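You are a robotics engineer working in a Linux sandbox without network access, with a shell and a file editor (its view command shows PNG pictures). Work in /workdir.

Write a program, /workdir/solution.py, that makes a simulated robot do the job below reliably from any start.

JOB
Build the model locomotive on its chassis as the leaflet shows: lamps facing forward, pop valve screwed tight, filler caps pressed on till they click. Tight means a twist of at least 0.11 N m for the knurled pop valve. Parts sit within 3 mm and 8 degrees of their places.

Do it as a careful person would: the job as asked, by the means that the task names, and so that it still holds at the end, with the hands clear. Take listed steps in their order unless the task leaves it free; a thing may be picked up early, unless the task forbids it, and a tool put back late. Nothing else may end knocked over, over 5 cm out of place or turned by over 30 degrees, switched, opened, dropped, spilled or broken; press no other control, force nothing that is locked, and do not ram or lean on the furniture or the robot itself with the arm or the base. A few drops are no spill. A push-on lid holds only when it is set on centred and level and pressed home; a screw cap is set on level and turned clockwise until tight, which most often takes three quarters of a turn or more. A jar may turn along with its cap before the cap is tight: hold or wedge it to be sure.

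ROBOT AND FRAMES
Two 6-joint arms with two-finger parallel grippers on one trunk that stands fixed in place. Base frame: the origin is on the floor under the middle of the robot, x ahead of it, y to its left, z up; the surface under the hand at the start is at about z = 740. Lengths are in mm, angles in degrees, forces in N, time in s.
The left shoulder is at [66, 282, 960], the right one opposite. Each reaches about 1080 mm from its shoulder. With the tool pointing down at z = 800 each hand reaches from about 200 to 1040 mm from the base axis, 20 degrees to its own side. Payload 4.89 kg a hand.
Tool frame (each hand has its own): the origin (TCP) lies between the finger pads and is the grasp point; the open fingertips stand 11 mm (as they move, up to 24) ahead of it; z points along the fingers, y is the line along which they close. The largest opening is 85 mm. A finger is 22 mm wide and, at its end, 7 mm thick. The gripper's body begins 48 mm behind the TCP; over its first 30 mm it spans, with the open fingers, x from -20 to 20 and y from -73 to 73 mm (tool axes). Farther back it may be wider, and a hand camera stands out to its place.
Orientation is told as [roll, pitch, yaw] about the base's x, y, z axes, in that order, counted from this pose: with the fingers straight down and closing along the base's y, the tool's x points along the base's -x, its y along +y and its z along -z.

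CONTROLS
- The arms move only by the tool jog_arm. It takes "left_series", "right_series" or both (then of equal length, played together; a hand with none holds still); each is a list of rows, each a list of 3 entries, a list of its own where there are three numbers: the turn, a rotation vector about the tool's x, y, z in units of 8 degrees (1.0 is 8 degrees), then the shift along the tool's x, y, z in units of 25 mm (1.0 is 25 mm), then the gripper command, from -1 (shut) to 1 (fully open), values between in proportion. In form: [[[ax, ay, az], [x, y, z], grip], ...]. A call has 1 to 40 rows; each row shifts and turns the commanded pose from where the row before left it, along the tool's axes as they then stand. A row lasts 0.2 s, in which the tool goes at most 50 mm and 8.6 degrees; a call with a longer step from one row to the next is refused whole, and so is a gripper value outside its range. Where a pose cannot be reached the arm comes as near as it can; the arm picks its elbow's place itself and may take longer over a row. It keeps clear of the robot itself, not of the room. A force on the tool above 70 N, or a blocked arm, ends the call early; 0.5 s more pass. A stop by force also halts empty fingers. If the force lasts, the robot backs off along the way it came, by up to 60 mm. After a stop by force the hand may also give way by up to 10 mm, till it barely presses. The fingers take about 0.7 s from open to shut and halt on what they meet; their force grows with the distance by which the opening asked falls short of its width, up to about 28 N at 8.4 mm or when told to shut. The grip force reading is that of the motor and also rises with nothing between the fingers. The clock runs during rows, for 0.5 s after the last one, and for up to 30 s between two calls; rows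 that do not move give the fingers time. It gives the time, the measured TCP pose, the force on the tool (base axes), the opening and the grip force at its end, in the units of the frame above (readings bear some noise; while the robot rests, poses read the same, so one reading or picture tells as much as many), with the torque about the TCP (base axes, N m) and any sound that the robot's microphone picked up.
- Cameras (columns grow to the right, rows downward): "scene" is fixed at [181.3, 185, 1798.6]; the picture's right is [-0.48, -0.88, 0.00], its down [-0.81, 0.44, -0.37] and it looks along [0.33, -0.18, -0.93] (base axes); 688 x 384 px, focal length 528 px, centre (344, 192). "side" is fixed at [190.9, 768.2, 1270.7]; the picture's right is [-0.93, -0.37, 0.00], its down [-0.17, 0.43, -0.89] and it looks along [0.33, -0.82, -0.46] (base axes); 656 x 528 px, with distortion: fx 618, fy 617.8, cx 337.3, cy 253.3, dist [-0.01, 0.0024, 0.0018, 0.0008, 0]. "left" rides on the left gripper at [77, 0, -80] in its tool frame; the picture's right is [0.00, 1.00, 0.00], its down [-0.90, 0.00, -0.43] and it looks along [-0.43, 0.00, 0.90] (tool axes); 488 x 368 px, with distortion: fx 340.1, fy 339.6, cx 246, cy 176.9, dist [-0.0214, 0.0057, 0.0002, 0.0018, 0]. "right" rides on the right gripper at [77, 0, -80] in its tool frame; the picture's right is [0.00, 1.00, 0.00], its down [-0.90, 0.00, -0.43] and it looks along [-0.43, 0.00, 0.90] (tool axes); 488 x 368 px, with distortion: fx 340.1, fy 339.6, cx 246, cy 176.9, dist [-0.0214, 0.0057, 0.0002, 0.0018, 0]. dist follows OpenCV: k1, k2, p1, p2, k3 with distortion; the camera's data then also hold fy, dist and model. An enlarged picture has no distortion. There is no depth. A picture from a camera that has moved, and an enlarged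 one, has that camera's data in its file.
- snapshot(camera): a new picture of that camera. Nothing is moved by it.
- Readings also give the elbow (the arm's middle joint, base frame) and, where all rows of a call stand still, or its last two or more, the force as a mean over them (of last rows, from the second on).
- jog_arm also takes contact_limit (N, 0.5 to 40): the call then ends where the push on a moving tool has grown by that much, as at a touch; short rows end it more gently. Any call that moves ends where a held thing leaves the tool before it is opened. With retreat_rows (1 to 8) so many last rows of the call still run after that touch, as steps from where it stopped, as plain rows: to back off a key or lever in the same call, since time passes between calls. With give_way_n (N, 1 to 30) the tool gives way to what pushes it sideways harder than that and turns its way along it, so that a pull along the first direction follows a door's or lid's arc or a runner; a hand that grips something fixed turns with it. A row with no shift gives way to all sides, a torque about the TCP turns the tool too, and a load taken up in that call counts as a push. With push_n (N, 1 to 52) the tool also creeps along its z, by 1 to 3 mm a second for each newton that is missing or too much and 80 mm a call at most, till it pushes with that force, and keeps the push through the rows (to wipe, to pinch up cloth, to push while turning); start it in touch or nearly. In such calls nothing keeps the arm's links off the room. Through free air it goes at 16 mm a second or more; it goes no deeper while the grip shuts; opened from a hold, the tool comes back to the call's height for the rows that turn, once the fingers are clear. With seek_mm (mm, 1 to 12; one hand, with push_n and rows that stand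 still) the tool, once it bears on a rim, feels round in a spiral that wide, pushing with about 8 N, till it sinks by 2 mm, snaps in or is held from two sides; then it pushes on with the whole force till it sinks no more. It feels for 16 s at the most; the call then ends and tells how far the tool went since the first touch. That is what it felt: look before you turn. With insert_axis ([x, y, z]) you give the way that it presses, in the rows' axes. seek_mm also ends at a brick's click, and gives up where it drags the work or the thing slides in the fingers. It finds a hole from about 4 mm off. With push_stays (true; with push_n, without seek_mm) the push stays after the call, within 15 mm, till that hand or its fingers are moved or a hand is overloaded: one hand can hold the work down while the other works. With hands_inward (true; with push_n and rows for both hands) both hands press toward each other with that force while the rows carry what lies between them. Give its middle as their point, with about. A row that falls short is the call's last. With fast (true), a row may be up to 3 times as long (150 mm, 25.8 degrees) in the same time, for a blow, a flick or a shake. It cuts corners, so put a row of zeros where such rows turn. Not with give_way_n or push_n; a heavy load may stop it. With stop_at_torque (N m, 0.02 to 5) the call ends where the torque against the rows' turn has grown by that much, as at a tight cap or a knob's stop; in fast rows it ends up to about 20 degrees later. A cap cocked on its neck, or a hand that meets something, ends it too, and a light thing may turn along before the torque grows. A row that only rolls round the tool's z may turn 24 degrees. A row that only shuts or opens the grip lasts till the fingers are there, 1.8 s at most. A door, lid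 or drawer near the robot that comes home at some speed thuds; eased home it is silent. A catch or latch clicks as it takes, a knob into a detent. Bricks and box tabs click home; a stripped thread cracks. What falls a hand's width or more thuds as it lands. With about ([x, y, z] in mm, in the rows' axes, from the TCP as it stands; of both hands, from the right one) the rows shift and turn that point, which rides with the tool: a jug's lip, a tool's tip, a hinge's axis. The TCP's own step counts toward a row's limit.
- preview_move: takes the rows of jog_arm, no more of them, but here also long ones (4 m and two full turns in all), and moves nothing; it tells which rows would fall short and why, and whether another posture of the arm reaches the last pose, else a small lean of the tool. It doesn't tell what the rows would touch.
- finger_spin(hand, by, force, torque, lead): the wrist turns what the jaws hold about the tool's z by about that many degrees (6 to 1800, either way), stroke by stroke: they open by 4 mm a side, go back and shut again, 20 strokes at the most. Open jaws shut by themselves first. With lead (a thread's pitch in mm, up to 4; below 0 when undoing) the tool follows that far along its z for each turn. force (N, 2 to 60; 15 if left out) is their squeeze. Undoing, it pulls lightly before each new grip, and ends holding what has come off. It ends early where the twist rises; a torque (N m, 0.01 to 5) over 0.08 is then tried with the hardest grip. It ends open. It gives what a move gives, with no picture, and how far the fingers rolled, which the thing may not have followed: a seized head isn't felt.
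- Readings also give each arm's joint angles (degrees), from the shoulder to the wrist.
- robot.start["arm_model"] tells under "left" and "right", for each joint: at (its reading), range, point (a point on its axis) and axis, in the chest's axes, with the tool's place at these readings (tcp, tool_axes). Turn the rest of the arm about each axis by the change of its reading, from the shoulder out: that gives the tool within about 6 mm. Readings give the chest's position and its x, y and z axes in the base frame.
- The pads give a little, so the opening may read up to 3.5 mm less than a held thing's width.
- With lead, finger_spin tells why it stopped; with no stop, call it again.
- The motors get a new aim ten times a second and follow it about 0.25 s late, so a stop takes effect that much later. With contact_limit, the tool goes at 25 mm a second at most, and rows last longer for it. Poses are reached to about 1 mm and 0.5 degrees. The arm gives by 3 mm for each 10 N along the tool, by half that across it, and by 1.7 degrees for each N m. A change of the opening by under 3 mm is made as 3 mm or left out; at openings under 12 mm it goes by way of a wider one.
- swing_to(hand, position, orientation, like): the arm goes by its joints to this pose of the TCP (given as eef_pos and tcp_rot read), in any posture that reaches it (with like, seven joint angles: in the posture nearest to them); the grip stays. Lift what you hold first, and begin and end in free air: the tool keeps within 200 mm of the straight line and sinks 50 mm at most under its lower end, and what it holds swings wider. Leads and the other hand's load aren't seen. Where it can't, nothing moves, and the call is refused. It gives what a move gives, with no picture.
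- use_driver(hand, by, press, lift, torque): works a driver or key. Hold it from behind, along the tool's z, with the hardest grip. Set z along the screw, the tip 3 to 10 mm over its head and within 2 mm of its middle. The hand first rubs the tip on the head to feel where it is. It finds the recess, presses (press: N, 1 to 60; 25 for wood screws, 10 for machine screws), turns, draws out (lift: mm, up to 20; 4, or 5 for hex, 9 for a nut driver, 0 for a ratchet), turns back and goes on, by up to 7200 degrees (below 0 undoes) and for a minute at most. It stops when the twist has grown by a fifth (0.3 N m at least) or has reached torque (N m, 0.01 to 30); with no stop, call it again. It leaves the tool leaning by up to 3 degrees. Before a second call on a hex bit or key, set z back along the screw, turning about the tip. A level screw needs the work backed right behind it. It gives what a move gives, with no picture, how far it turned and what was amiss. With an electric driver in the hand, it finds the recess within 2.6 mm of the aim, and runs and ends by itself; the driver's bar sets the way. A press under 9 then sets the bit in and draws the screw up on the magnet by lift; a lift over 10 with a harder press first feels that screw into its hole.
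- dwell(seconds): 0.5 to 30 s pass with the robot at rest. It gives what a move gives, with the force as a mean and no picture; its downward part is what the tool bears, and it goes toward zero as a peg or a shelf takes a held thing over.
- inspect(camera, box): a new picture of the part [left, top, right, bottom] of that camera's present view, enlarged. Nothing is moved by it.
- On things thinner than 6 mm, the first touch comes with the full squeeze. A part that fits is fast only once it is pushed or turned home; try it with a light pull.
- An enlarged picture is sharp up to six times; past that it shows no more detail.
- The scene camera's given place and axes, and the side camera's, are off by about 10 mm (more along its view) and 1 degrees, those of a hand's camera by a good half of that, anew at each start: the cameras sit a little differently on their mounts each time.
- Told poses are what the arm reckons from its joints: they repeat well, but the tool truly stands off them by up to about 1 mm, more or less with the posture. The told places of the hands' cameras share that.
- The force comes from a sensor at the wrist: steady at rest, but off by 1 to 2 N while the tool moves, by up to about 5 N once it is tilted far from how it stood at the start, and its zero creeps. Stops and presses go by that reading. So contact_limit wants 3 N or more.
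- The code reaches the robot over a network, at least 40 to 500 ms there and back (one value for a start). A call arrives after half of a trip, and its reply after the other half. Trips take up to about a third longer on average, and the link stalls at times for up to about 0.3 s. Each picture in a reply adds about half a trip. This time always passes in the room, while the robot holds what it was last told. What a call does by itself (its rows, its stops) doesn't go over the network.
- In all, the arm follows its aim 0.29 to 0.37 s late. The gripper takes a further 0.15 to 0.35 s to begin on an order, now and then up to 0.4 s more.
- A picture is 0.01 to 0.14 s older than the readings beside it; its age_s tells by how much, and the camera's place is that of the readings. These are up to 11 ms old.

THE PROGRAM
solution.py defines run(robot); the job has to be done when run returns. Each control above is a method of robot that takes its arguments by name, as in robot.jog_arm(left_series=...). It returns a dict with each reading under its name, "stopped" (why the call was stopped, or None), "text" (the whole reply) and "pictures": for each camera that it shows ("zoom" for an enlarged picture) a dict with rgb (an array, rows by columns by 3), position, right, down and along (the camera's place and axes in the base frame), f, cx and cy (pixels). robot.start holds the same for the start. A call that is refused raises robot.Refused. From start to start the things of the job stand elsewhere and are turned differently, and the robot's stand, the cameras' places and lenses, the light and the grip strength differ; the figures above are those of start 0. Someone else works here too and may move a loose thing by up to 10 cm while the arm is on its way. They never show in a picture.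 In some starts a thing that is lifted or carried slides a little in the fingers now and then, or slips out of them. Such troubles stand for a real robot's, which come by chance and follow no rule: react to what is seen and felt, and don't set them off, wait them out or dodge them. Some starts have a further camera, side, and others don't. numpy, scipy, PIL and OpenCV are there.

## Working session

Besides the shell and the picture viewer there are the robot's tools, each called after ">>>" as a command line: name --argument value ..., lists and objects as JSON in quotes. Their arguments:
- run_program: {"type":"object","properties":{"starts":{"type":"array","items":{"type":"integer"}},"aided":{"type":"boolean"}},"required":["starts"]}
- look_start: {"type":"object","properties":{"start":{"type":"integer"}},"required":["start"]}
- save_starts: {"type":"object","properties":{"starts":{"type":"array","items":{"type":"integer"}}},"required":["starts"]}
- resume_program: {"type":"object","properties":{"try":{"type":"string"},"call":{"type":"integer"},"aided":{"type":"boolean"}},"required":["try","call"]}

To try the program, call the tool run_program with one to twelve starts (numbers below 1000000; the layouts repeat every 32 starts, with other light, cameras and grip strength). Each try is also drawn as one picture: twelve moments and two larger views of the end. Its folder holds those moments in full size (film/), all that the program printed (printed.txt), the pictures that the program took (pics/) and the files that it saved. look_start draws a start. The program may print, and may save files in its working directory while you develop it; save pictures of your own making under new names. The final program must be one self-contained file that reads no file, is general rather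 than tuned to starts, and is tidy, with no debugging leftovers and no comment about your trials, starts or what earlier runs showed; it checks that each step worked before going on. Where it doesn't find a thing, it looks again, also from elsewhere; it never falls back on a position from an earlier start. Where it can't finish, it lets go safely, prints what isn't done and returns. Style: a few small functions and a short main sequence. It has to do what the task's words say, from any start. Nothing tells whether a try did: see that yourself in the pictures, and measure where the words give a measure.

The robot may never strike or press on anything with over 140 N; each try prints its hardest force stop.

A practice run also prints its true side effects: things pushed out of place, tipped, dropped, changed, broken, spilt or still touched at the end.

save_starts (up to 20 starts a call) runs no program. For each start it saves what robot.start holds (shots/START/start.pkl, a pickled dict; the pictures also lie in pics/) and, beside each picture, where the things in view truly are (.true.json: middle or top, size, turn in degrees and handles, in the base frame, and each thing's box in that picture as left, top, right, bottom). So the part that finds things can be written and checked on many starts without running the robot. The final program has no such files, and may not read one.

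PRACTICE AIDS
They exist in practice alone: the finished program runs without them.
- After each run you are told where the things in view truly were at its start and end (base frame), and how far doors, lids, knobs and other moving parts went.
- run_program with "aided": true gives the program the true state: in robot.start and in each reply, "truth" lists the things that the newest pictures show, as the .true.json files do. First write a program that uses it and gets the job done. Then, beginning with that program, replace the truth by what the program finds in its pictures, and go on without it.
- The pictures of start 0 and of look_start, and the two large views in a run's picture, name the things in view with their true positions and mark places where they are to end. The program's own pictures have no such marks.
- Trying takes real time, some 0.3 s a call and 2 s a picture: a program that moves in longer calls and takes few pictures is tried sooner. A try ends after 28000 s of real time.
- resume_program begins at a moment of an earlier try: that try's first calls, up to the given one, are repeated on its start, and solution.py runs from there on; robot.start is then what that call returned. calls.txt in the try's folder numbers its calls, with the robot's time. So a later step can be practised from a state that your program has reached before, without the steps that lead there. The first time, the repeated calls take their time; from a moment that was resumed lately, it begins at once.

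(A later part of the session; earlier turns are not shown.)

View /workdir/v/scenes0.png

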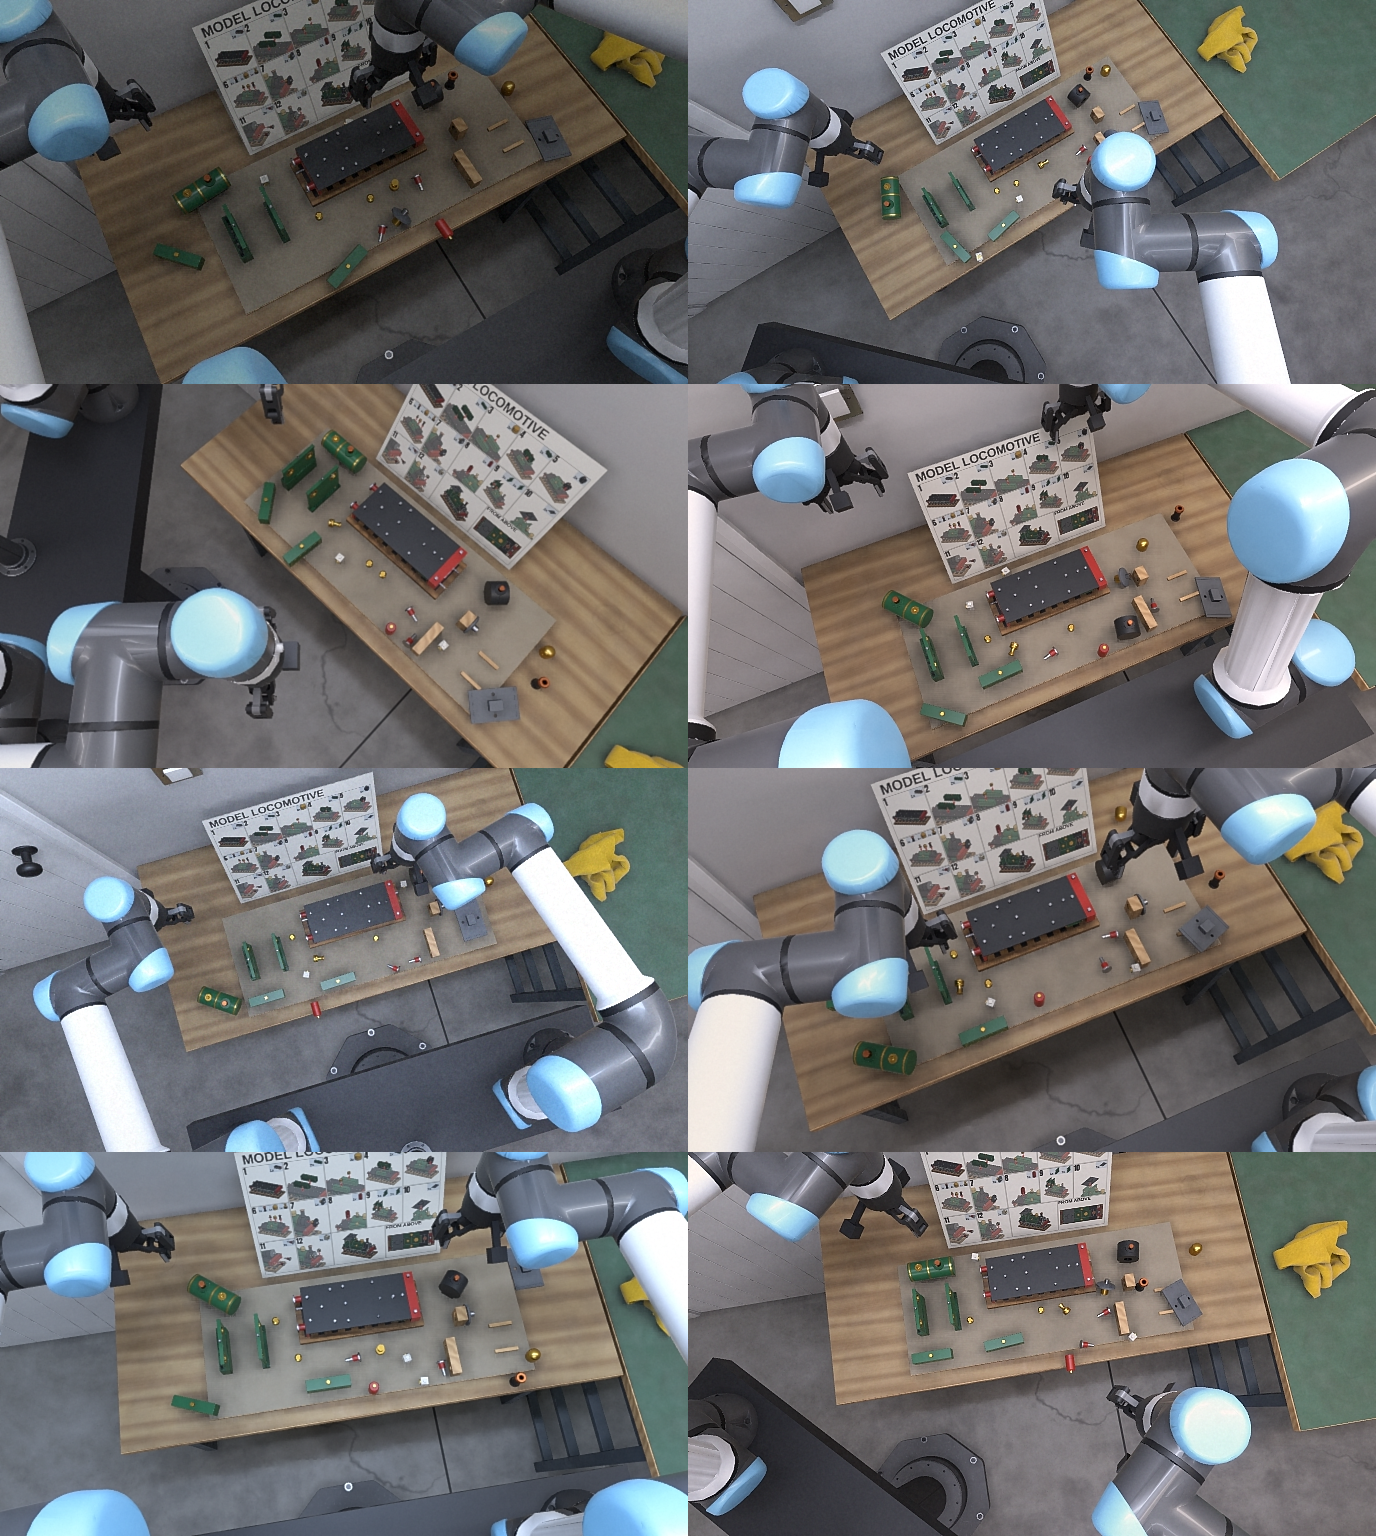

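View /workdir/v/scenes1.png

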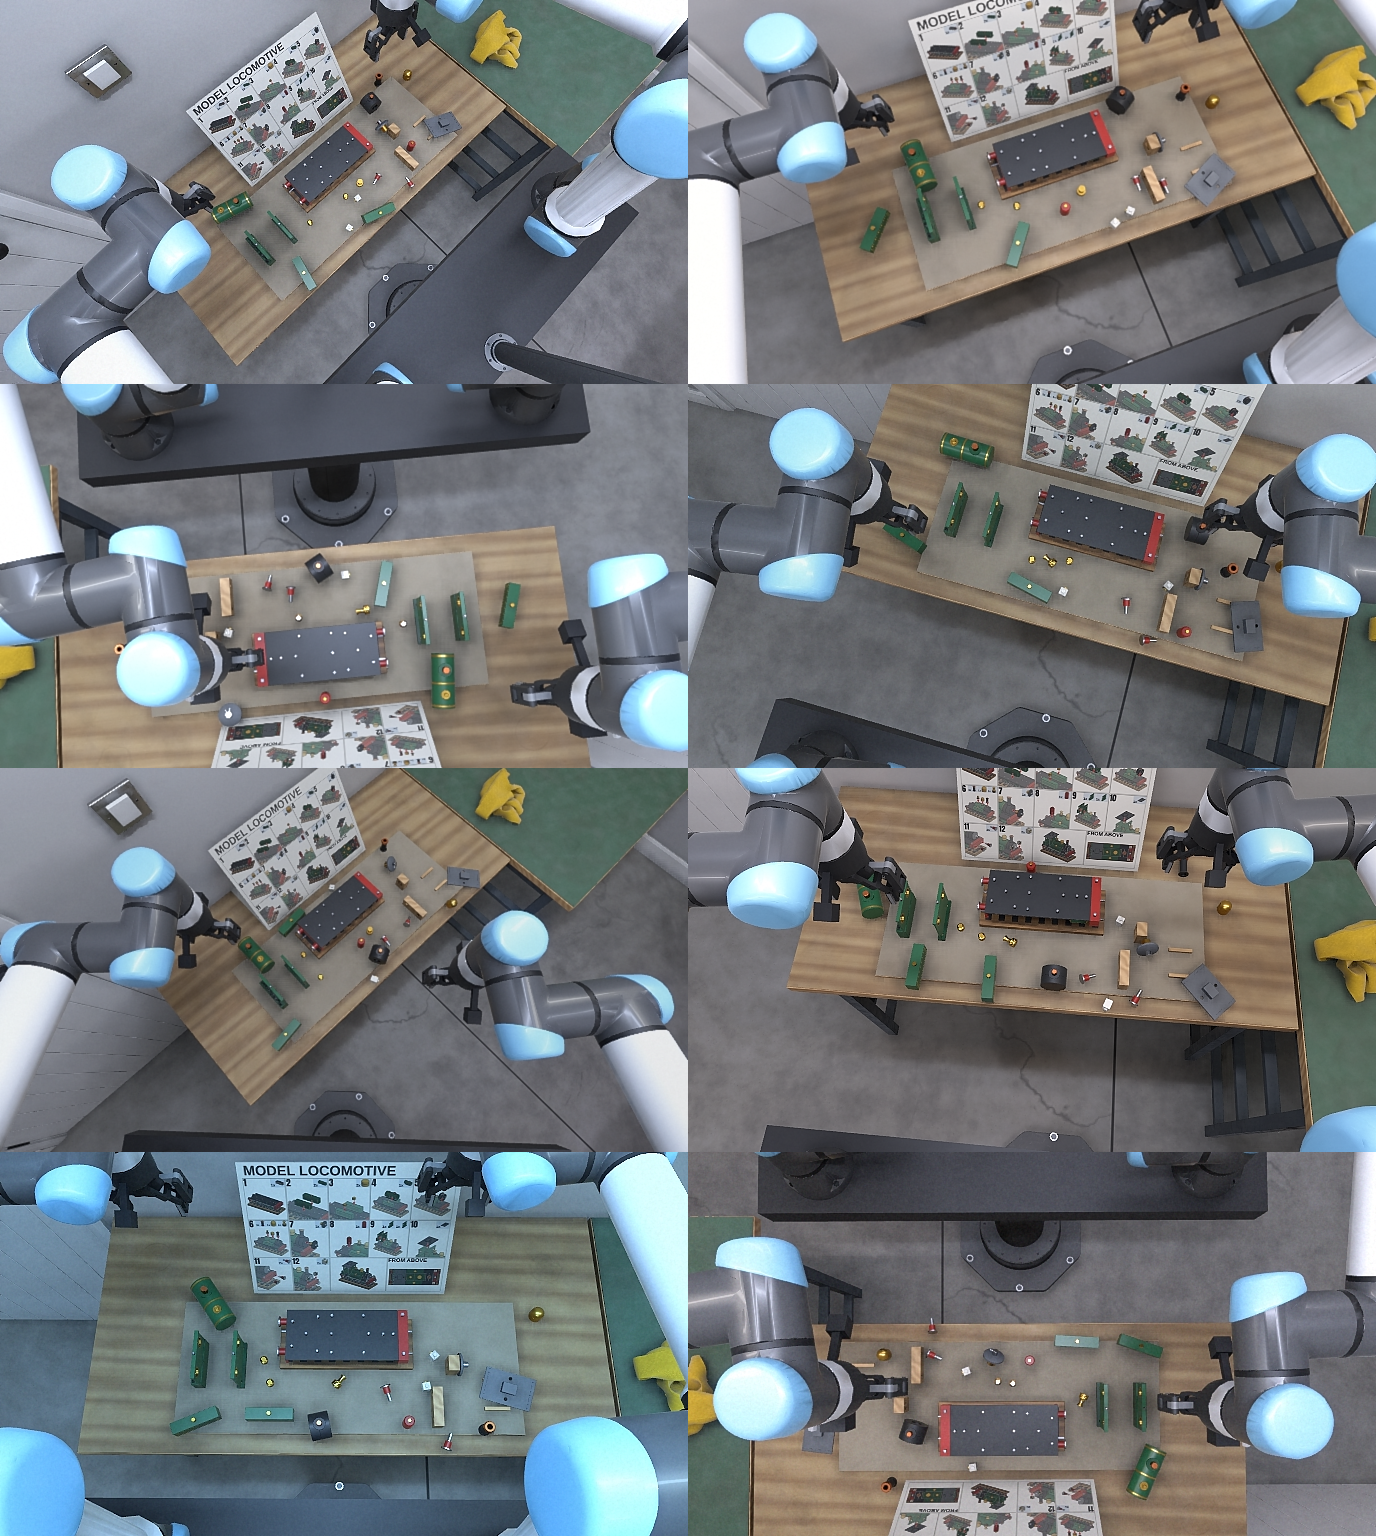

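```bash
cd /workdir; cat > solution.py <<'EOF'
import numpy as np, time, os, sys
from PIL import Image
def run(robot):
    print(os.getcwd(), os.listdir('.'), sys.version, os.cpu_count())
    print([a for a in dir(robot) if not a.startswith('_')])
    print(robot.start.keys())
    print(robot.start.get('truth'))
    x0,y0,x1,y1=232,0,464,146
    for j in range(2):
      for i in range(2):
        b=[x0+i*116,y0+j*73,x0+i*116+116,y0+j*73+73]
        t=time.time()
        r=robot.inspect(camera='scene',box=b)
        print(r['text'],time.time()-t)
        print({k:({a:(b if a!='rgb' else b.shape) for a,b in v.items()}) for k,v in r['pictures'].items()})
    r=robot.snapshot(camera='right')
    print(r.keys(), r['text'])
    r=robot.inspect(camera='right',box=[0,0,488,368])
    print({k:({a:(b if a!='rgb' else b.shape) for a,b in v.items()}) for k,v in r['pictures'].items()})
    r=robot.inspect(camera='right',box=[200,100,300,150])
    print({k:({a:(b if a!='rgb' else b.shape) for a,b in v.items()}) for k,v in r['pictures'].items()})
    r=robot.jog_arm(right_series=[[[0,0,0],[0,0,-0.5],1]])
    print(r.keys(), r['text'], r['pictures'].keys())
    print(r.get('truth'))
EOF
```

```text
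(no output)
```

>>> run_program --starts '[14]' --aided true

```text
start 14: the program ran to its end; ended at 2 s after 8 calls; force stops 0; side effects: none; picture: runs/003_start14/film.png
truly, at the start (base frame, mm): side tank middle [313.0, 276.0, 767.0], turned -67.0 degrees; side tank middle [327.0, 127.0, 767.0], turned -90.0 degrees; green boiler middle [561.0, 256.0, 785.0], turned 35.0 degrees; black smokebox middle [302.0, 24.0, 786.0], turned -78.0 degrees; smokebox door middle [430.0, -258.0, 777.0], turned -90.0 degrees; copper capped chimney middle [300.0, -309.0, 772.0], turned -79.0 degrees; brass dome middle [550.0, -440.0, 755.0], turned 20.0 degrees; red gas tank middle [312.0, -153.0, 771.0], turned -17.0 degrees; cab front middle [433.0, 192.0, 797.0], turned -90.0 degrees; coal bunker middle [433.0, 277.0, 797.0], turned -90.0 degrees; cab roof middle [383.0, -362.0, 763.0], turned -16.0 degrees; front buffer middle [276.0, -235.0, 752.0], turned 160.0 degrees; white head lamp middle [454.0, -211.0, 761.0], turned 40.0 degrees; front buffer middle [374.0, -114.0, 757.0], turned 19.0 degrees; white head lamp middle [388.0, -193.0, 761.0], turned 9.0 degrees; tank filler cap middle [395.0, 131.0, 755.0], turned 46.0 degrees
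truly, at the end (base frame, mm): side tank middle [313.0, 276.0, 767.0], turned -67.0 degrees; side tank middle [327.0, 127.0, 767.0], turned -90.0 degrees; green boiler middle [561.0, 256.0, 785.0], turned 35.0 degrees; black smokebox middle [302.0, 24.0, 786.0], turned -78.0 degrees; smokebox door middle [430.0, -258.0, 777.0], turned -90.0 degrees; copper capped chimney middle [300.0, -309.0, 772.0], turned -79.0 degrees; brass dome middle [550.0, -440.0, 755.0], turned 20.0 degrees; red gas tank middle [312.0, -153.0, 771.0], turned -17.0 degrees; cab front middle [433.0, 192.0, 797.0], turned -90.0 degrees; coal bunker middle [433.0, 277.0, 797.0], turned -90.0 degrees; cab roof middle [383.0, -362.0, 763.0], turned -16.0 degrees; front buffer middle [276.0, -235.0, 752.0], turned 160.0 degrees; white head lamp middle [454.0, -211.0, 761.0], turned 40.0 degrees; front buffer middle [374.0, -114.0, 757.0], turned 19.0 degrees; white head lamp middle [388.0, -193.0, 761.0], turned 9.0 degrees; tank filler cap middle [395.0, 131.0, 755.0], turned 46.0 degrees

right_elbow: [180.0, -399.0, 1367.0]
right joints allow a turn about the tool's z of: [160.0, -180.0]
chest position: [0.0, -0.0, 960.0]
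chest axes: [[1.0, 0.0, 0.0], [0.0, 1.0, 0.0], [0.0, 0.0, 1.0]] dict_keys([])
[{'name': 'side tank', 'centre': [313.0, 276.0, 767.0], 'size': [96.0, 24.0, 36.0], 'yaw': -67.0, 'tilt': 0, 'foot_top_z': [749.0, 785.0]}, {'name': 'side tank', 'centre': [327.0, 127.0, 767.0], 'size': [96.0, 24.0, 36.0], 'yaw': -90.0, 'tilt': 0, 'foot_top_z': [749.0, 785.0]}, {'name': 'green boiler', 'centre': [561.0, 256.0, 785.0], 'size': [110.0, 48.0, 72.0], 'yaw': 35.0, 'tilt': 0, 'foot_top_z': [749.0, 821.0]}, {'name': 'black smokebox', 'centre': [302.0, 24.0, 786.0], 'size': [40.0, 54.0, 74.0], 'yaw': -78.0, 'tilt': 0, 'foot_top_z': [749.0, 823.0]}, {'name': 'smokebox door', 'centre': [430.0, -258.0, 777.0], 'size': [39.0, 48.0, 48.0], 'yaw': -90.0, 'tilt': 1, 'foot_top_z': [752.0, 801.0]}, {'name': 'copper capped chimney', 'centre': [300.0, -309.0, 772.0], 'size': [24.0, 24.0, 46.0], 'yaw': -79.0, 'tilt': 0, 'foot_top_z': [749.0, 795.0]}, {'name': 'brass dome', 'centre': [550.0, -440.0, 755.0], 'size': [28.0, 28.0, 31.0], 'yaw': 20.0, 'tilt': 0, 'foot_top_z': [740.0, 771.0]}, {'name': 'red gas tank', 'centre': [312.0, -153.0, 771.0], 'size': [22.0, 22.0, 45.0], 'yaw': -17.0, 'tilt': 0, 'foot_top_z': [749.0, 794.0]}, {'name': 'cab front', 'centre': [433.0, 192.0, 797.0], 'size': [16.0, 98.0, 97.0], 'yaw': -90.0, 'tilt': 0, 'foot_top_z': [749.0, 846.0]}, {'name': 'coal bunker', 'centre': [433.0, 277.0, 797.0], 'size': [22.0, 98.0, 97.0], 'yaw': -90.0, 'tilt': 0, 'foot_top_z': [749.0, 846.0]}, {'name': 'cab roof', 'centre': [383.0, -362.0, 763.0], 'size': [68.0, 106.0, 16.0], 'yaw': -16.0, 'tilt': 8, 'foot_top_z': [749.0, 777.0]}, {'name': 'front buffer', 'centre': [276.0, -235.0, 752.0], 'size': [34.0, 22.0, 22.0], 'yaw': 160.0, 'tilt': 124, 'foot_top_z': [736.0, 768.0]}, {'name': 'white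 head lamp', 'centre': [454.0, -211.0, 761.0], 'size': [18.0, 16.0, 24.0], 'yaw': 40.0, 'tilt': 0, 'foot_top_z': [749.0, 773.0]}, {'name': 'front buffer', 'centre': [374.0, -114.0, 757.0], 'size': [34.0, 22.0, 22.0], 'yaw': 19.0, 'tilt': 26, 'foot_top_z': [739.0, 774.0]}, {'name': 'white head lamp', 'centre': [388.0, -193.0, 761.0], 'size': [18.0, 16.0, 24.0], 'yaw': 9.0, 'tilt': 0, 'foot_top_z': [749.0, 773.0]}, {'name': 'tank filler cap', 'centre': [395.0, 131.0, 755.0], 'size': [16.0, 16.0, 13.0], 'yaw': 46.0, 'tilt': 0, 'foot_top_z': [749.0, 762.0]}]
```

```bash
cd /workdir; ls -R runs/003_start14; cut -c1-700 runs/003_start14/printed.txt; cat runs/003_start14/calls.txt
```

```text
runs/003_start14:
calls.txt
film
film.png
pics
printed.txt
solution.py

runs/003_start14/film:
00_0s.png
01_0s.png
02_0s.png
03_0s.png
04_0s.png
05_0s.png
06_2s.png
07_2s.png
08_2s.png
09_2s.png
10_2s.png
11_2s.png

runs/003_start14/pics:
000_left.json
000_left.png
000_right.json
000_right.png
000_scene.json
000_scene.png
000_side.json
000_side.png
001_zoom.json
001_zoom.png
002_zoom.json
002_zoom.png
003_zoom.json
003_zoom.png
004_zoom.json
004_zoom.png
005_right.json
005_right.png
006_zoom.json
006_zoom.png
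007_zoom.json
007_zoom.png
/workdir/runs/003_start14 ['.link', 'solution.py', 'printed.txt', 'pics'] 3.13.15 (main, Aug  5 2026, 12:25:43) [GCC 15.3.0] 2
['Refused', 'start']
dict_keys(['stopped', 'text', 'time_s', 'left_eef_pos', 'left_tcp_rot', 'left_contact_force', 'left_wrist_torque', 'left_opening', 'left_finger_force', 'left_joint angles', 'left_elbow', 'right_eef_pos', 'right_tcp_rot', 'right_contact_force', 'right_wrist_torque', 'right_opening', 'right_finger_force', 'right_joint angles', 'right_elbow', 'chest position', 'chest axes', 'truth', 'pictures', 'arm_model'])
[{'name': 'side tank', 'centre': [313.0, 276.0, 767.0], 'size': [96.0, 24.0, 36.0], 'yaw': -67.0, 'tilt': 0, 'foot_top_z': [749.0, 785.0]}, {'name': 'side tank', 'centre': [327.0, 127.0, 767.0], 'size': [96.0, 24.0, 36.0], 'yaw': -90.0, 'tilt': 0, 'foot_top_z': [749.0, 785.0]}, {'name': 'green boiler', 'centre': [561.0, 256.0, 785.0], 'size': [110.0, 48.0, 72.0], 'yaw': 35.0, 'tilt': 0, 'foot_top_z': [749.0, 821.0]}, {'name': 'black smokebox', 'centre': [302.0, 24.0, 786.0], 'size': [40.0, 54.0, 74.0], 'yaw': -78.0, 'tilt': 0, 'foot_top_z': [749.0, 823.0]}, {'name': 'smokebox door', 'centre': [430.0, -258.0, 777.0], 'size': [39.0, 48.0, 48.0], 'yaw': -90.0, 'tilt': 1, 'foot_top_z': [752.0, 8
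5.26 times; it has an f, cx and cy of its own 0.35482335090637207
{'zoom': {'position': array([ 144.1,  -28.7, 1829.4]), 'right': array([ 0.0052, -1.    ,  0.    ]), 'down': array([-0.9522, -0.0049, -0.3053]), 'along': array([ 0.3053,  0.0016, -0.9523]), 'f': 2774.9, 'cx': 628.1, 'cy': 1010.0, 'age_s': 0.033, 'rgb': (384, 688, 3)}}
5.26 times; it has an f, cx and cy of its own 0.32564520835876465
{'zoom': {'position': array([ 144.1,  -28.7, 1829.4]), 'right': array([ 0.0052, -1.    ,  0.    ]), 'down': array([-0.9522, -0.0049, -0.3053]), 'along': array([ 0.3053,  0.0016, -0.9523]), 'f': 2774.9, 'cx': 17.9, 'cy': 1010.0, 'age_s': 0.027, 'rgb': (384, 688, 3)}}
5.26 times; it has an f, cx and cy of its own 0.3007218837738037
{'zoom': {'position': array([ 144.1,  -28.7, 1829.4]), 'right': array([ 0.0052, -1.    ,  0.    ]), 'down': array([-0.9522, -0.0049, -0.3053]), 'along': array([ 0.3053,  0.0016, -0.9523]), 'f': 2774.9, 'cx': 628.1, 'cy': 626.0, 'age_s': 0.021, 'rgb': (384, 688, 3)}}
5.26 times; it has an f, cx and cy of its own 0.3129262924194336
{'zoom': {'position': array([ 144.1,  -28.7, 1829.4]), 'right': array([ 0.0052, -1.    ,  0.    ]), 'down': array([-0.9522, -0.0049, -0.3053]), 'along': array([ 0.3053,  0.0016, -0.9523]), 'f': 2774.9, 'cx': 17.9, 'cy': 626.0, 'age_s': 0.048, 'rgb': (384, 688, 3)}}
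dict_keys(['stopped', 'text', 'taken', 'truth', 'pictures']) taken
{'zoom': {'position': array([ 570.9, -215. , 1128.2]), 'right': array([-4.e-04,  1.e+00, -2.e-04]), 'down': array([9.035e-01, 4.000e-04, 4.287e-01]), 'along': array([ 4.287e-01, -1.000e-04, -9.035e-01]), 'f': 335.3, 'cx': 247.1, 'cy': 179.0, 'age_s': 0.038, 'rgb': (372, 488, 3)}}
{'zoom': {'position': array([ 570.9, -215. , 1128.2]), 'right': array([-3.e-04,  1.e+00, -2.e-04]), 'down': array([9.035e-01, 4.000e-04, 4.287e-01]), 'along': array([ 4.287e-01, -1.000e-04, -9.035e-01]), 'f': 1657.6, 'cx': 224.7, 'cy': 439.8, 'age_s': 0.032, 'rgb': (372, 488, 3)}}
dict_keys(['stopped', 'text', 'time_s', 'left_eef_pos', 'left_tcp_rot', 'left_contact_force', 'left_wrist_torque', 'left_opening', 'left_finger_force', 'left_joint angles', 'left_elbow', 'right_eef_pos', 'right_tcp_rot', 'right_contact_force', 'right_wrist_torque', 'right_opening', 'right_finger_force', 'right_joint angles', 'right_elbow', "right joints allow a turn about the tool's z of", 'chest position', 'chest axes', 'truth', 'pictures']) time_s: 2.1
left_eef_pos: [631.8, 296.5, 1043.2]
left_tcp_rot: [0.0, 0.0, 0.0]
left_contact_force: [0.0, -0.1, -0.2]
left_wrist_torque: [0.02, 0.0, 0.0]
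left_opening: 85.2
left_finger_force: 0.0
left_joint angles: [-1.1, 11.9, 0.0, 91.4, 103.3, 90.0, -1.0]
left_elbow: [147.9, 414.9, 1376.0]
right_eef_pos: [648.3, -216.5, 1059.7]
right_tcp_rot: [0.0, 0.0, 0.0]
right_contact_force: [0.2, 0.2, 0.3]
right_wrist_torque: [-0.03, 0.05, 0.0]
right_opening: 85.2
right_finger_force: 0.0
right_joint angles: [6.7, 16.6, 0.0, 83.0, 99.6, 90.0, 6.6]
right_elbow: [180.0, -399.0, 1367.0]
right joints allow a turn about the tool's z of: [160.0, -180.0]
chest position: [0.0, -0.0, 960.0]
chest axes: [[1.0, 0.0, 0.0], [0.0, 1.0, 0.0], [0.0, 0.0, 1.0]] dict_keys([])
[{'name': 'side tank', 'centre': [313.0, 276.0, 767.0], 'size': [96.0, 24.0, 36.0], 'yaw': -67.0, 'tilt': 0, 'foot_top_z': [749.0, 785.0]}, {'name': 'side tank', 'centre': [327.0, 127.0, 767.0], 'size': [96.0, 24.0, 36.0], 'yaw': -90.0, 'tilt': 0, 'foot_top_z': [749.0, 785.0]}, {'name': 'green boiler', 'centre': [561.0, 256.0, 785.0], 'size': [110.0, 48.0, 72.0], 'yaw': 35.0, 'tilt': 0, 'foot_top_z': [749.0, 821.0]}, {'name': 'black smokebox', 'centre': [302.0, 24.0, 786.0], 'size': [40.0, 54.0, 74.0], 'yaw': -78.0, 'tilt': 0, 'foot_top_z': [749.0, 823.0]}, {'name': 'smokebox door', 'centre': [430.0, -258.0, 777.0], 'size': [39.0, 48.0, 48.0], 'yaw': -90.0, 'tilt': 1, 'foot_top_z': [752.0, 8
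1 0.1 s inspect
2 0.3 s inspect
3 0.4 s inspect
4 0.6 s inspect
5 0.8 s snapshot
6 0.9 s inspect
7 1.1 s inspect
8 2.1 s jog_arm
```

View /workdir/runs/003_start14/film.png

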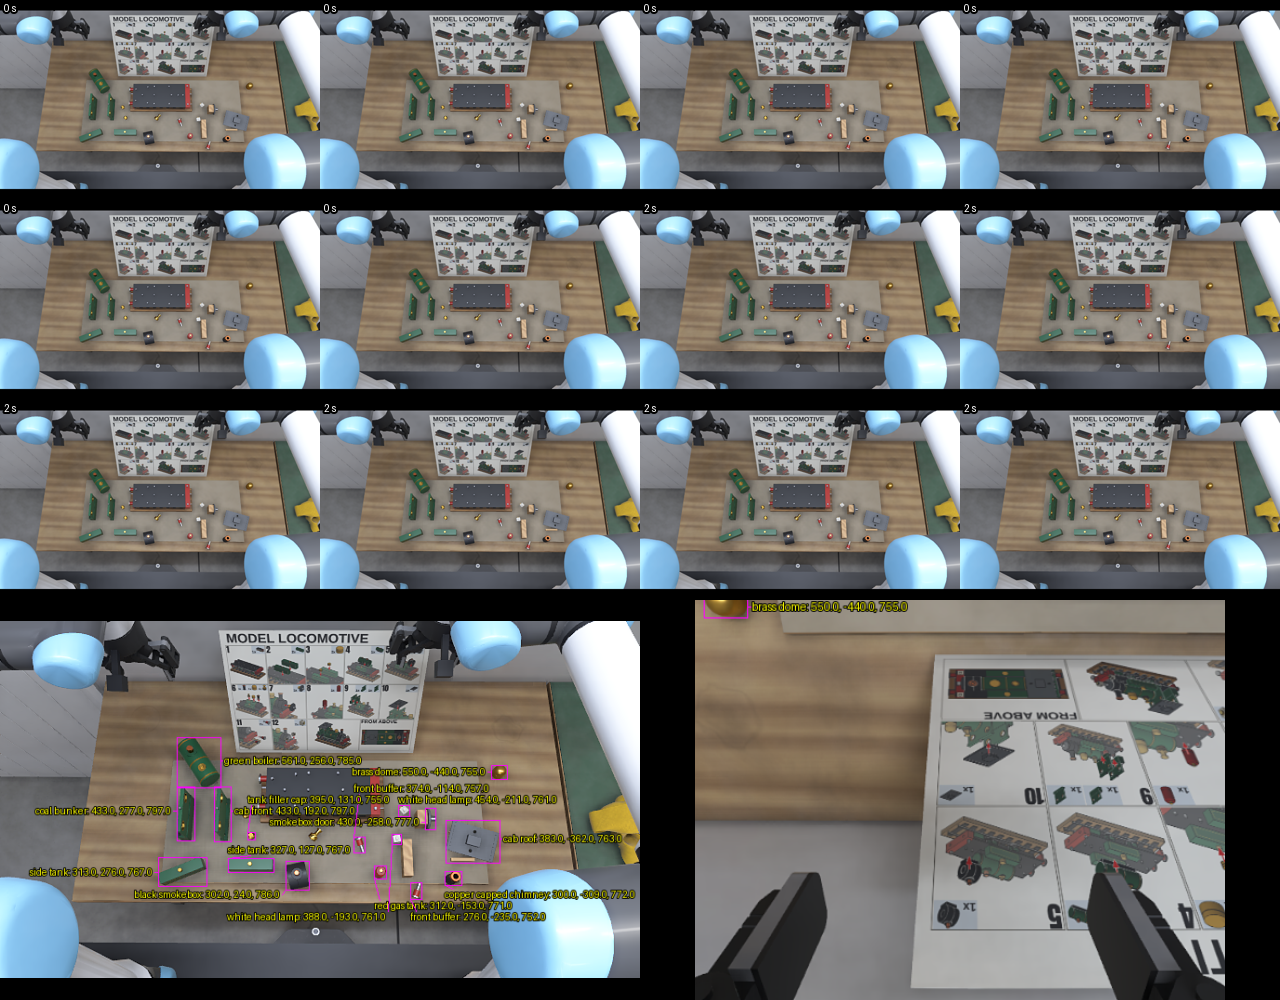

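```bash
cd /workdir; cat > mont.py <<'EOF'
import sys,numpy as np,cv2
from PIL import Image
def mont(files,cols,out,scale=1.0,label=True):
    ims=[np.array(Image.open(f).convert('RGB')) if isinstance(f,str) else f for f in files]
    ims=[cv2.resize(i,None,fx=scale,fy=scale,interpolation=cv2.INTER_AREA if scale<1 else cv2.INTER_CUBIC) for i in ims]
    h=max(i.shape[0] for i in ims); w=max(i.shape[1] for i in ims)
    rows=(len(ims)+cols-1)//cols
    M=np.zeros((rows*h,cols*w,3),np.uint8)
    for k,i in enumerate(ims):
        i=i.copy()
        if label and isinstance(files[k],str): cv2.putText(i,files[k].split('/')[-1][:-4],(2,12),0,0.4,(255,255,0),1)
        M[k//cols*h:k//cols*h+i.shape[0],k%cols*w:k%cols*w+i.shape[1]]=i
    Image.fromarray(M).save(out)
if __name__=='__main__':
    mont(sys.argv[4:],int(sys.argv[2]),sys.argv[1],float(sys.argv[3]))
EOF
python3 mont.py v/a.png 2 1 runs/003_start14/pics/00[1-4]_zoom.png
```

```text
(no output)
```

View /workdir/v/a.png

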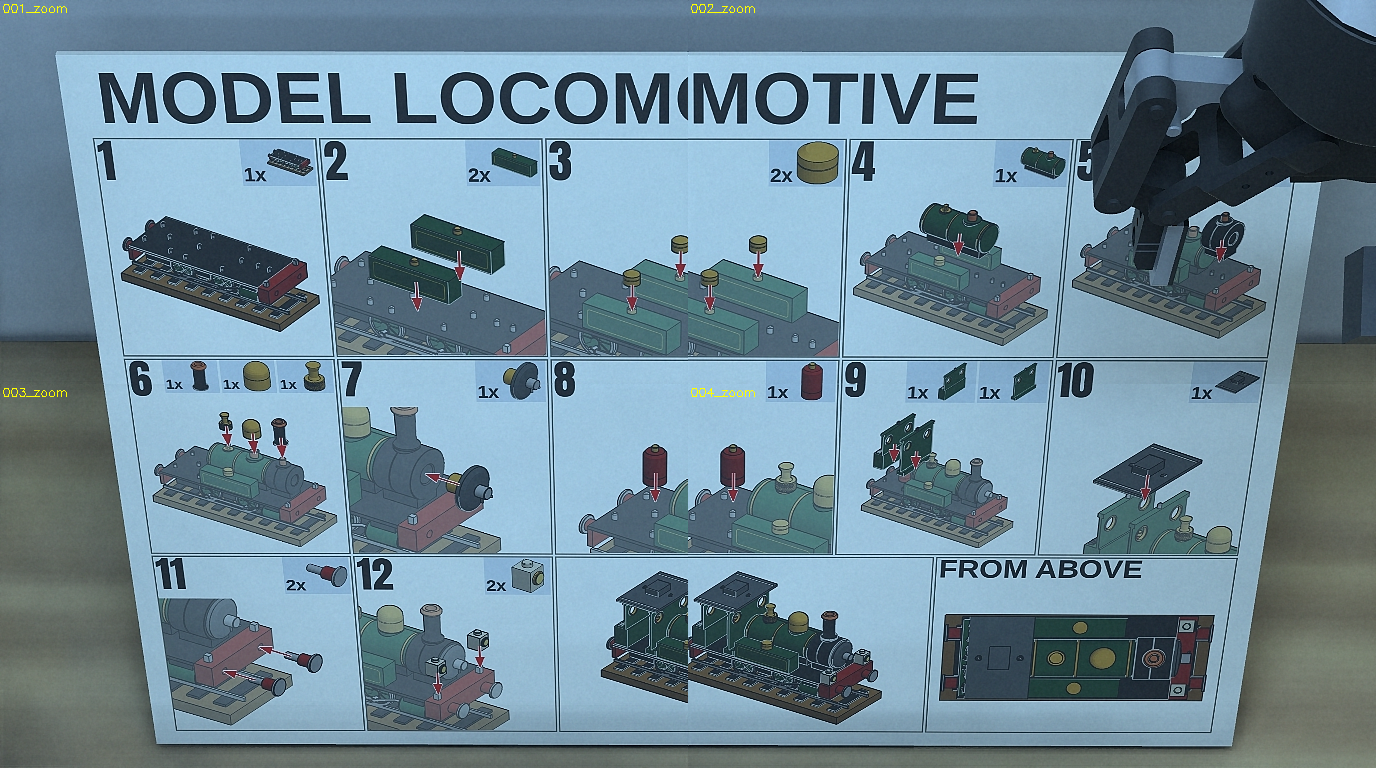

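```bash
cd /workdir; cat > dev.py <<'EOF'
import numpy as np, time, pickle, os
from scipy.spatial.transform import Rotation as Rot
R0=np.diag([-1.,1,-1])
def rz(a): return Rot.from_euler('z',a,degrees=True).as_matrix()
def ry(a): return Rot.from_euler('y',a,degrees=True).as_matrix()
def rx(a): return Rot.from_euler('x',a,degrees=True).as_matrix()
def rpy2R(r): return Rot.from_euler('xyz',r,degrees=True).as_matrix()@R0
def R2rpy(R): return Rot.from_matrix(R@R0).as_euler('xyz',degrees=True)
class Bot:
    def __init__(s,robot):
        s.r=robot; s.last=robot.start; s.grip={h:(1.0 if s.last[h+'_opening']>80 else -1.0) for h in('left','right')}; s.shots=[]
    def pose(s,h): return np.array(s.last[h+'_eef_pos']),rpy2R(s.last[h+'_tcp_rot'])
    def call(s,name,**k):
        t=time.time(); r=getattr(s.r,name)(**k)
        if 'time_s' in r: s.last=r
        s.dt=time.time()-t
        return r
    def rows(s,h,p,R,step=45,turn=8,frm=None):
        p0,Ra=frm or s.pose(h)
        if R is None: R=Ra
        rv=Rot.from_matrix(Ra.T@R).as_rotvec(degrees=True); d=np.array(p)-p0
        n=max(1,int(np.ceil(max(np.linalg.norm(d)/step,np.linalg.norm(rv)/turn))))
        out=[]
        for i in range(n):
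            Ri=Ra@Rot.from_rotvec(rv*i/n,degrees=True).as_matrix()
            out.append([(rv/n/8).tolist(),(Ri.T@d/n/25).tolist(),s.grip[h]])
        return out
    def go(s,h,p,R=None,step=45,turn=8,**k):
        rows=s.rows(h,p,R,step,turn)
        for i in range(0,len(rows),40):
            r=s.call('jog_arm',**{h+'_series':rows[i:i+40]},**k)
            if r['stopped']: print('STOPPED',r['stopped']); break
        q,Q=s.pose(h)
        print(h,'go',np.round(p,1),'err',np.round(q-p,1),None if R is None else np.round(Rot.from_matrix(Q@R.T).as_rotvec(degrees=True),2),'n',len(rows),'real %.1f'%s.dt,'t',s.last['time_s'],'F',s.last[h+'_contact_force'],'J',s.last[h+'_joint angles'])
        return r
    def setgrip(s,h,mm):
        s.grip[h]=float(np.clip(mm/85*2-1,-1,1))
        r=s.call('jog_arm',**{h+'_series':[[[0,0,0],[0,0,0],s.grip[h]]]})
        print('grip',mm,r[h+'_opening'],r[h+'_finger_force'],'t',r['time_s'])
        return r
    def snap(s,cam,tag=''):
        r=s.call('snapshot',camera=cam); p=r['pictures'][cam]; s.keep(p,cam,tag); return p
    def zoom(s,cam,box,tag=''):
        r=s.call('inspect',camera=cam,box=[int(b) for b in box]); p=r['pictures']['zoom']; s.keep(p,cam,tag); return p
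    def keep(s,p,cam,tag):
        p=dict(p); p['cam']=cam; p['tag']=tag; p['read']={k:v for k,v in s.last.items() if k not in('pictures','text','arm_model') and not isinstance(v,dict)}
        s.shots.append(p)
    def save(s): pickle.dump(s.shots,open('shots.pkl','wb'))
CAM=np.array([77.,0,-80]); TILT=25.4
def view(target,dist,yaw,lean):
    """tool pose whose camera looks at target from dist, view direction leaning `lean` from the vertical towards heading yaw"""
    R=rz(yaw)@ry(-(lean-TILT))@R0
    along=R@np.array([-np.sin(np.radians(TILT)),0,np.cos(np.radians(TILT))])
    return np.array(target)-dist*along-R@CAM,R
def proj(p,X):
    d=np.asarray(X,float)-p['position']; z=d@p['along']
    return np.stack([p['cx']+p['f']*(d@p['right'])/z,p['cy']+p['f']*(d@p['down'])/z],-1)
EOF
cat > solution.py <<'EOF'
import sys; sys.path.insert(0,'/workdir')
from dev import *
def run(robot):
    b=Bot(robot)
    for h,y in (('right',-330),('right',-130),('left',80),('left',280)):
        for x in (330,480):
            p,R=view([x,y,760],290,0,10)
            b.go(h,p,R); b.snap(h); print('snap',b.dt)
        if y==-130: b.go('right',[500,-400,1050],R0)
    b.save()
EOF
```

```text
(no output)
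```

>>> run_program --starts '[14]'

```text
start 14: the program ran to its end; ended at 19 s after 17 calls; force stops 0; side effects: none; picture: runs/004_start14/film.png
truly, at the start (base frame, mm): side tank middle [313.0, 276.0, 767.0], turned -67.0 degrees; side tank middle [327.0, 127.0, 767.0], turned -90.0 degrees; green boiler middle [561.0, 256.0, 785.0], turned 35.0 degrees; black smokebox middle [302.0, 24.0, 786.0], turned -78.0 degrees; smokebox door middle [430.0, -258.0, 777.0], turned -90.0 degrees; copper capped chimney middle [300.0, -309.0, 772.0], turned -79.0 degrees; brass dome middle [550.0, -440.0, 755.0], turned 20.0 degrees; red gas tank middle [312.0, -153.0, 771.0], turned -17.0 degrees; cab front middle [433.0, 192.0, 797.0], turned -90.0 degrees; coal bunker middle [433.0, 277.0, 797.0], turned -90.0 degrees; cab roof middle [383.0, -362.0, 763.0], turned -16.0 degrees; front buffer middle [276.0, -235.0, 752.0], turned 160.0 degrees; white head lamp middle [454.0, -211.0, 761.0], turned 40.0 degrees; front buffer middle [374.0, -114.0, 757.0], turned 19.0 degrees; white head lamp middle [388.0, -193.0, 761.0], turned 9.0 degrees; tank filler cap middle [395.0, 131.0, 755.0], turned 46.0 degrees
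truly, at the end (base frame, mm): side tank middle [313.0, 276.0, 767.0], turned -67.0 degrees; side tank middle [327.0, 127.0, 767.0], turned -90.0 degrees; green boiler middle [561.0, 256.0, 785.0], turned 35.0 degrees; black smokebox middle [302.0, 24.0, 786.0], turned -78.0 degrees; smokebox door middle [430.0, -258.0, 777.0], turned -90.0 degrees; copper capped chimney middle [300.0, -309.0, 772.0], turned -79.0 degrees; brass dome middle [550.0, -440.0, 755.0], turned 20.0 degrees; red gas tank middle [312.0, -153.0, 771.0], turned -17.0 degrees; cab front middle [433.0, 192.0, 797.0], turned -90.0 degrees; coal bunker middle [433.0, 277.0, 797.0], turned -90.0 degrees; cab roof middle [383.0, -362.0, 763.0], turned -16.0 degrees; front buffer middle [276.0, -235.0, 752.0], turned 160.0 degrees; white head lamp middle [454.0, -211.0, 761.0], turned 40.0 degrees; front buffer middle [374.0, -114.0, 757.0], turned 19.0 degrees; white head lamp middle [388.0, -193.0, 761.0], turned 9.0 degrees; tank filler cap middle [395.0, 131.0, 755.0], turned 46.0 degrees
right go [ 332.6 -330.   948. ] err [-0.1  0.1 -0.6] [-0.1  -0.2  -0.07] n 8 real 0.6 t 2.4 F [-0.7, -0.7, 0.0] J [-7.6, -18.5, 0.0, 132.0, 98.4, 92.1, -7.2]
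snap 0.40045166015625
right go [ 482.6 -330.   948. ] err [ 0.4  0.5 -0. ] [0.19 0.2  0.05] n 4 real 0.4 t 4.1 F [-0.6, -1.2, -0.2] J [-5.3, 4.2, 0.0, 112.5, 101.1, 91.2, -5.2]
snap 0.30832624435424805
right go [ 332.6 -130.   948. ] err [-0.3 -0.5 -0.6] [ 0.  -0.1  0.1] n 6 real 0.5 t 6.3 F [0.0, -0.7, 0.2] J [23.1, -3.0, 0.0, 120.2, 103.0, 84.1, 22.3]
snap 0.4417686462402344
right go [ 482.6 -130.   948. ] err [ 0.3 -0.5 -0.4] [-0.19 -0.    0.05] n 4 real 0.4 t 8.0 F [-0.4, -0.4, 0.2] J [17.1, 13.6, 0.0, 101.6, 100.3, 85.7, 16.5]
snap 0.33190107345581055
right go [ 500 -400 1050] err [-0.6 -0.2  0. ] [0.2 0.  0. ] n 7 real 0.5 t 10.4 F [-0.2, 0.3, 0.4] J [-15.2, -8.5, 0.0, 111.5, 102.9, 89.8, -15.2]
left go [332.6  80.  948. ] err [-0.2 -0.7 -0.3] [ 0.1  -0.3  -0.03] n 9 real 0.6 t 12.9 F [0.7, 1.4, -0.8] J [29.2, 1.9, 0.0, 115.5, 104.1, 82.8, 28.4]
snap 0.49339771270751953
left go [482.6  80.  948. ] err [ 0.3 -0.3 -0.4] [0.  0.4 0. ] n 4 real 0.4 t 14.6 F [0.5, 0.5, -1.0] J [21.8, 17.2, 0.0, 96.9, 99.4, 84.2, 21.0]
snap 0.3734560012817383
left go [332.6 280.  948. ] err [-0.  -0.1 -1.5] [-0.19 -0.1   0.15] n 6 real 0.5 t 16.8 F [0.4, 0.3, -0.7] J [0.8, -15.6, 0.0, 130.2, 99.3, 89.5, 0.9]
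snap 0.4141724109649658
left go [482.6 280.  948. ] err [0.5 0.4 1. ] [-0.   0.2  0.1] n 4 real 0.4 t 18.5 F [0.1, 0.6, -0.6] J [0.6, 5.7, 0.0, 110.7, 100.8, 89.8, 0.7]
snap 0.386150598526001
```

```bash
cd /workdir; ls runs/004_start14/pics | tail -20; python3 mont.py v/a.png 3 1 $(ls runs/004_start14/pics/*.png | grep -v 000_)
```

```text
000_scene.json
000_scene.png
000_side.json
000_side.png
002_right.json
002_right.png
004_right.json
004_right.png
007_right.json
007_right.png
009_right.json
009_right.png
013_left.json
013_left.png
015_left.json
015_left.png
017_left.json
017_left.png
020_left.json
020_left.png
```

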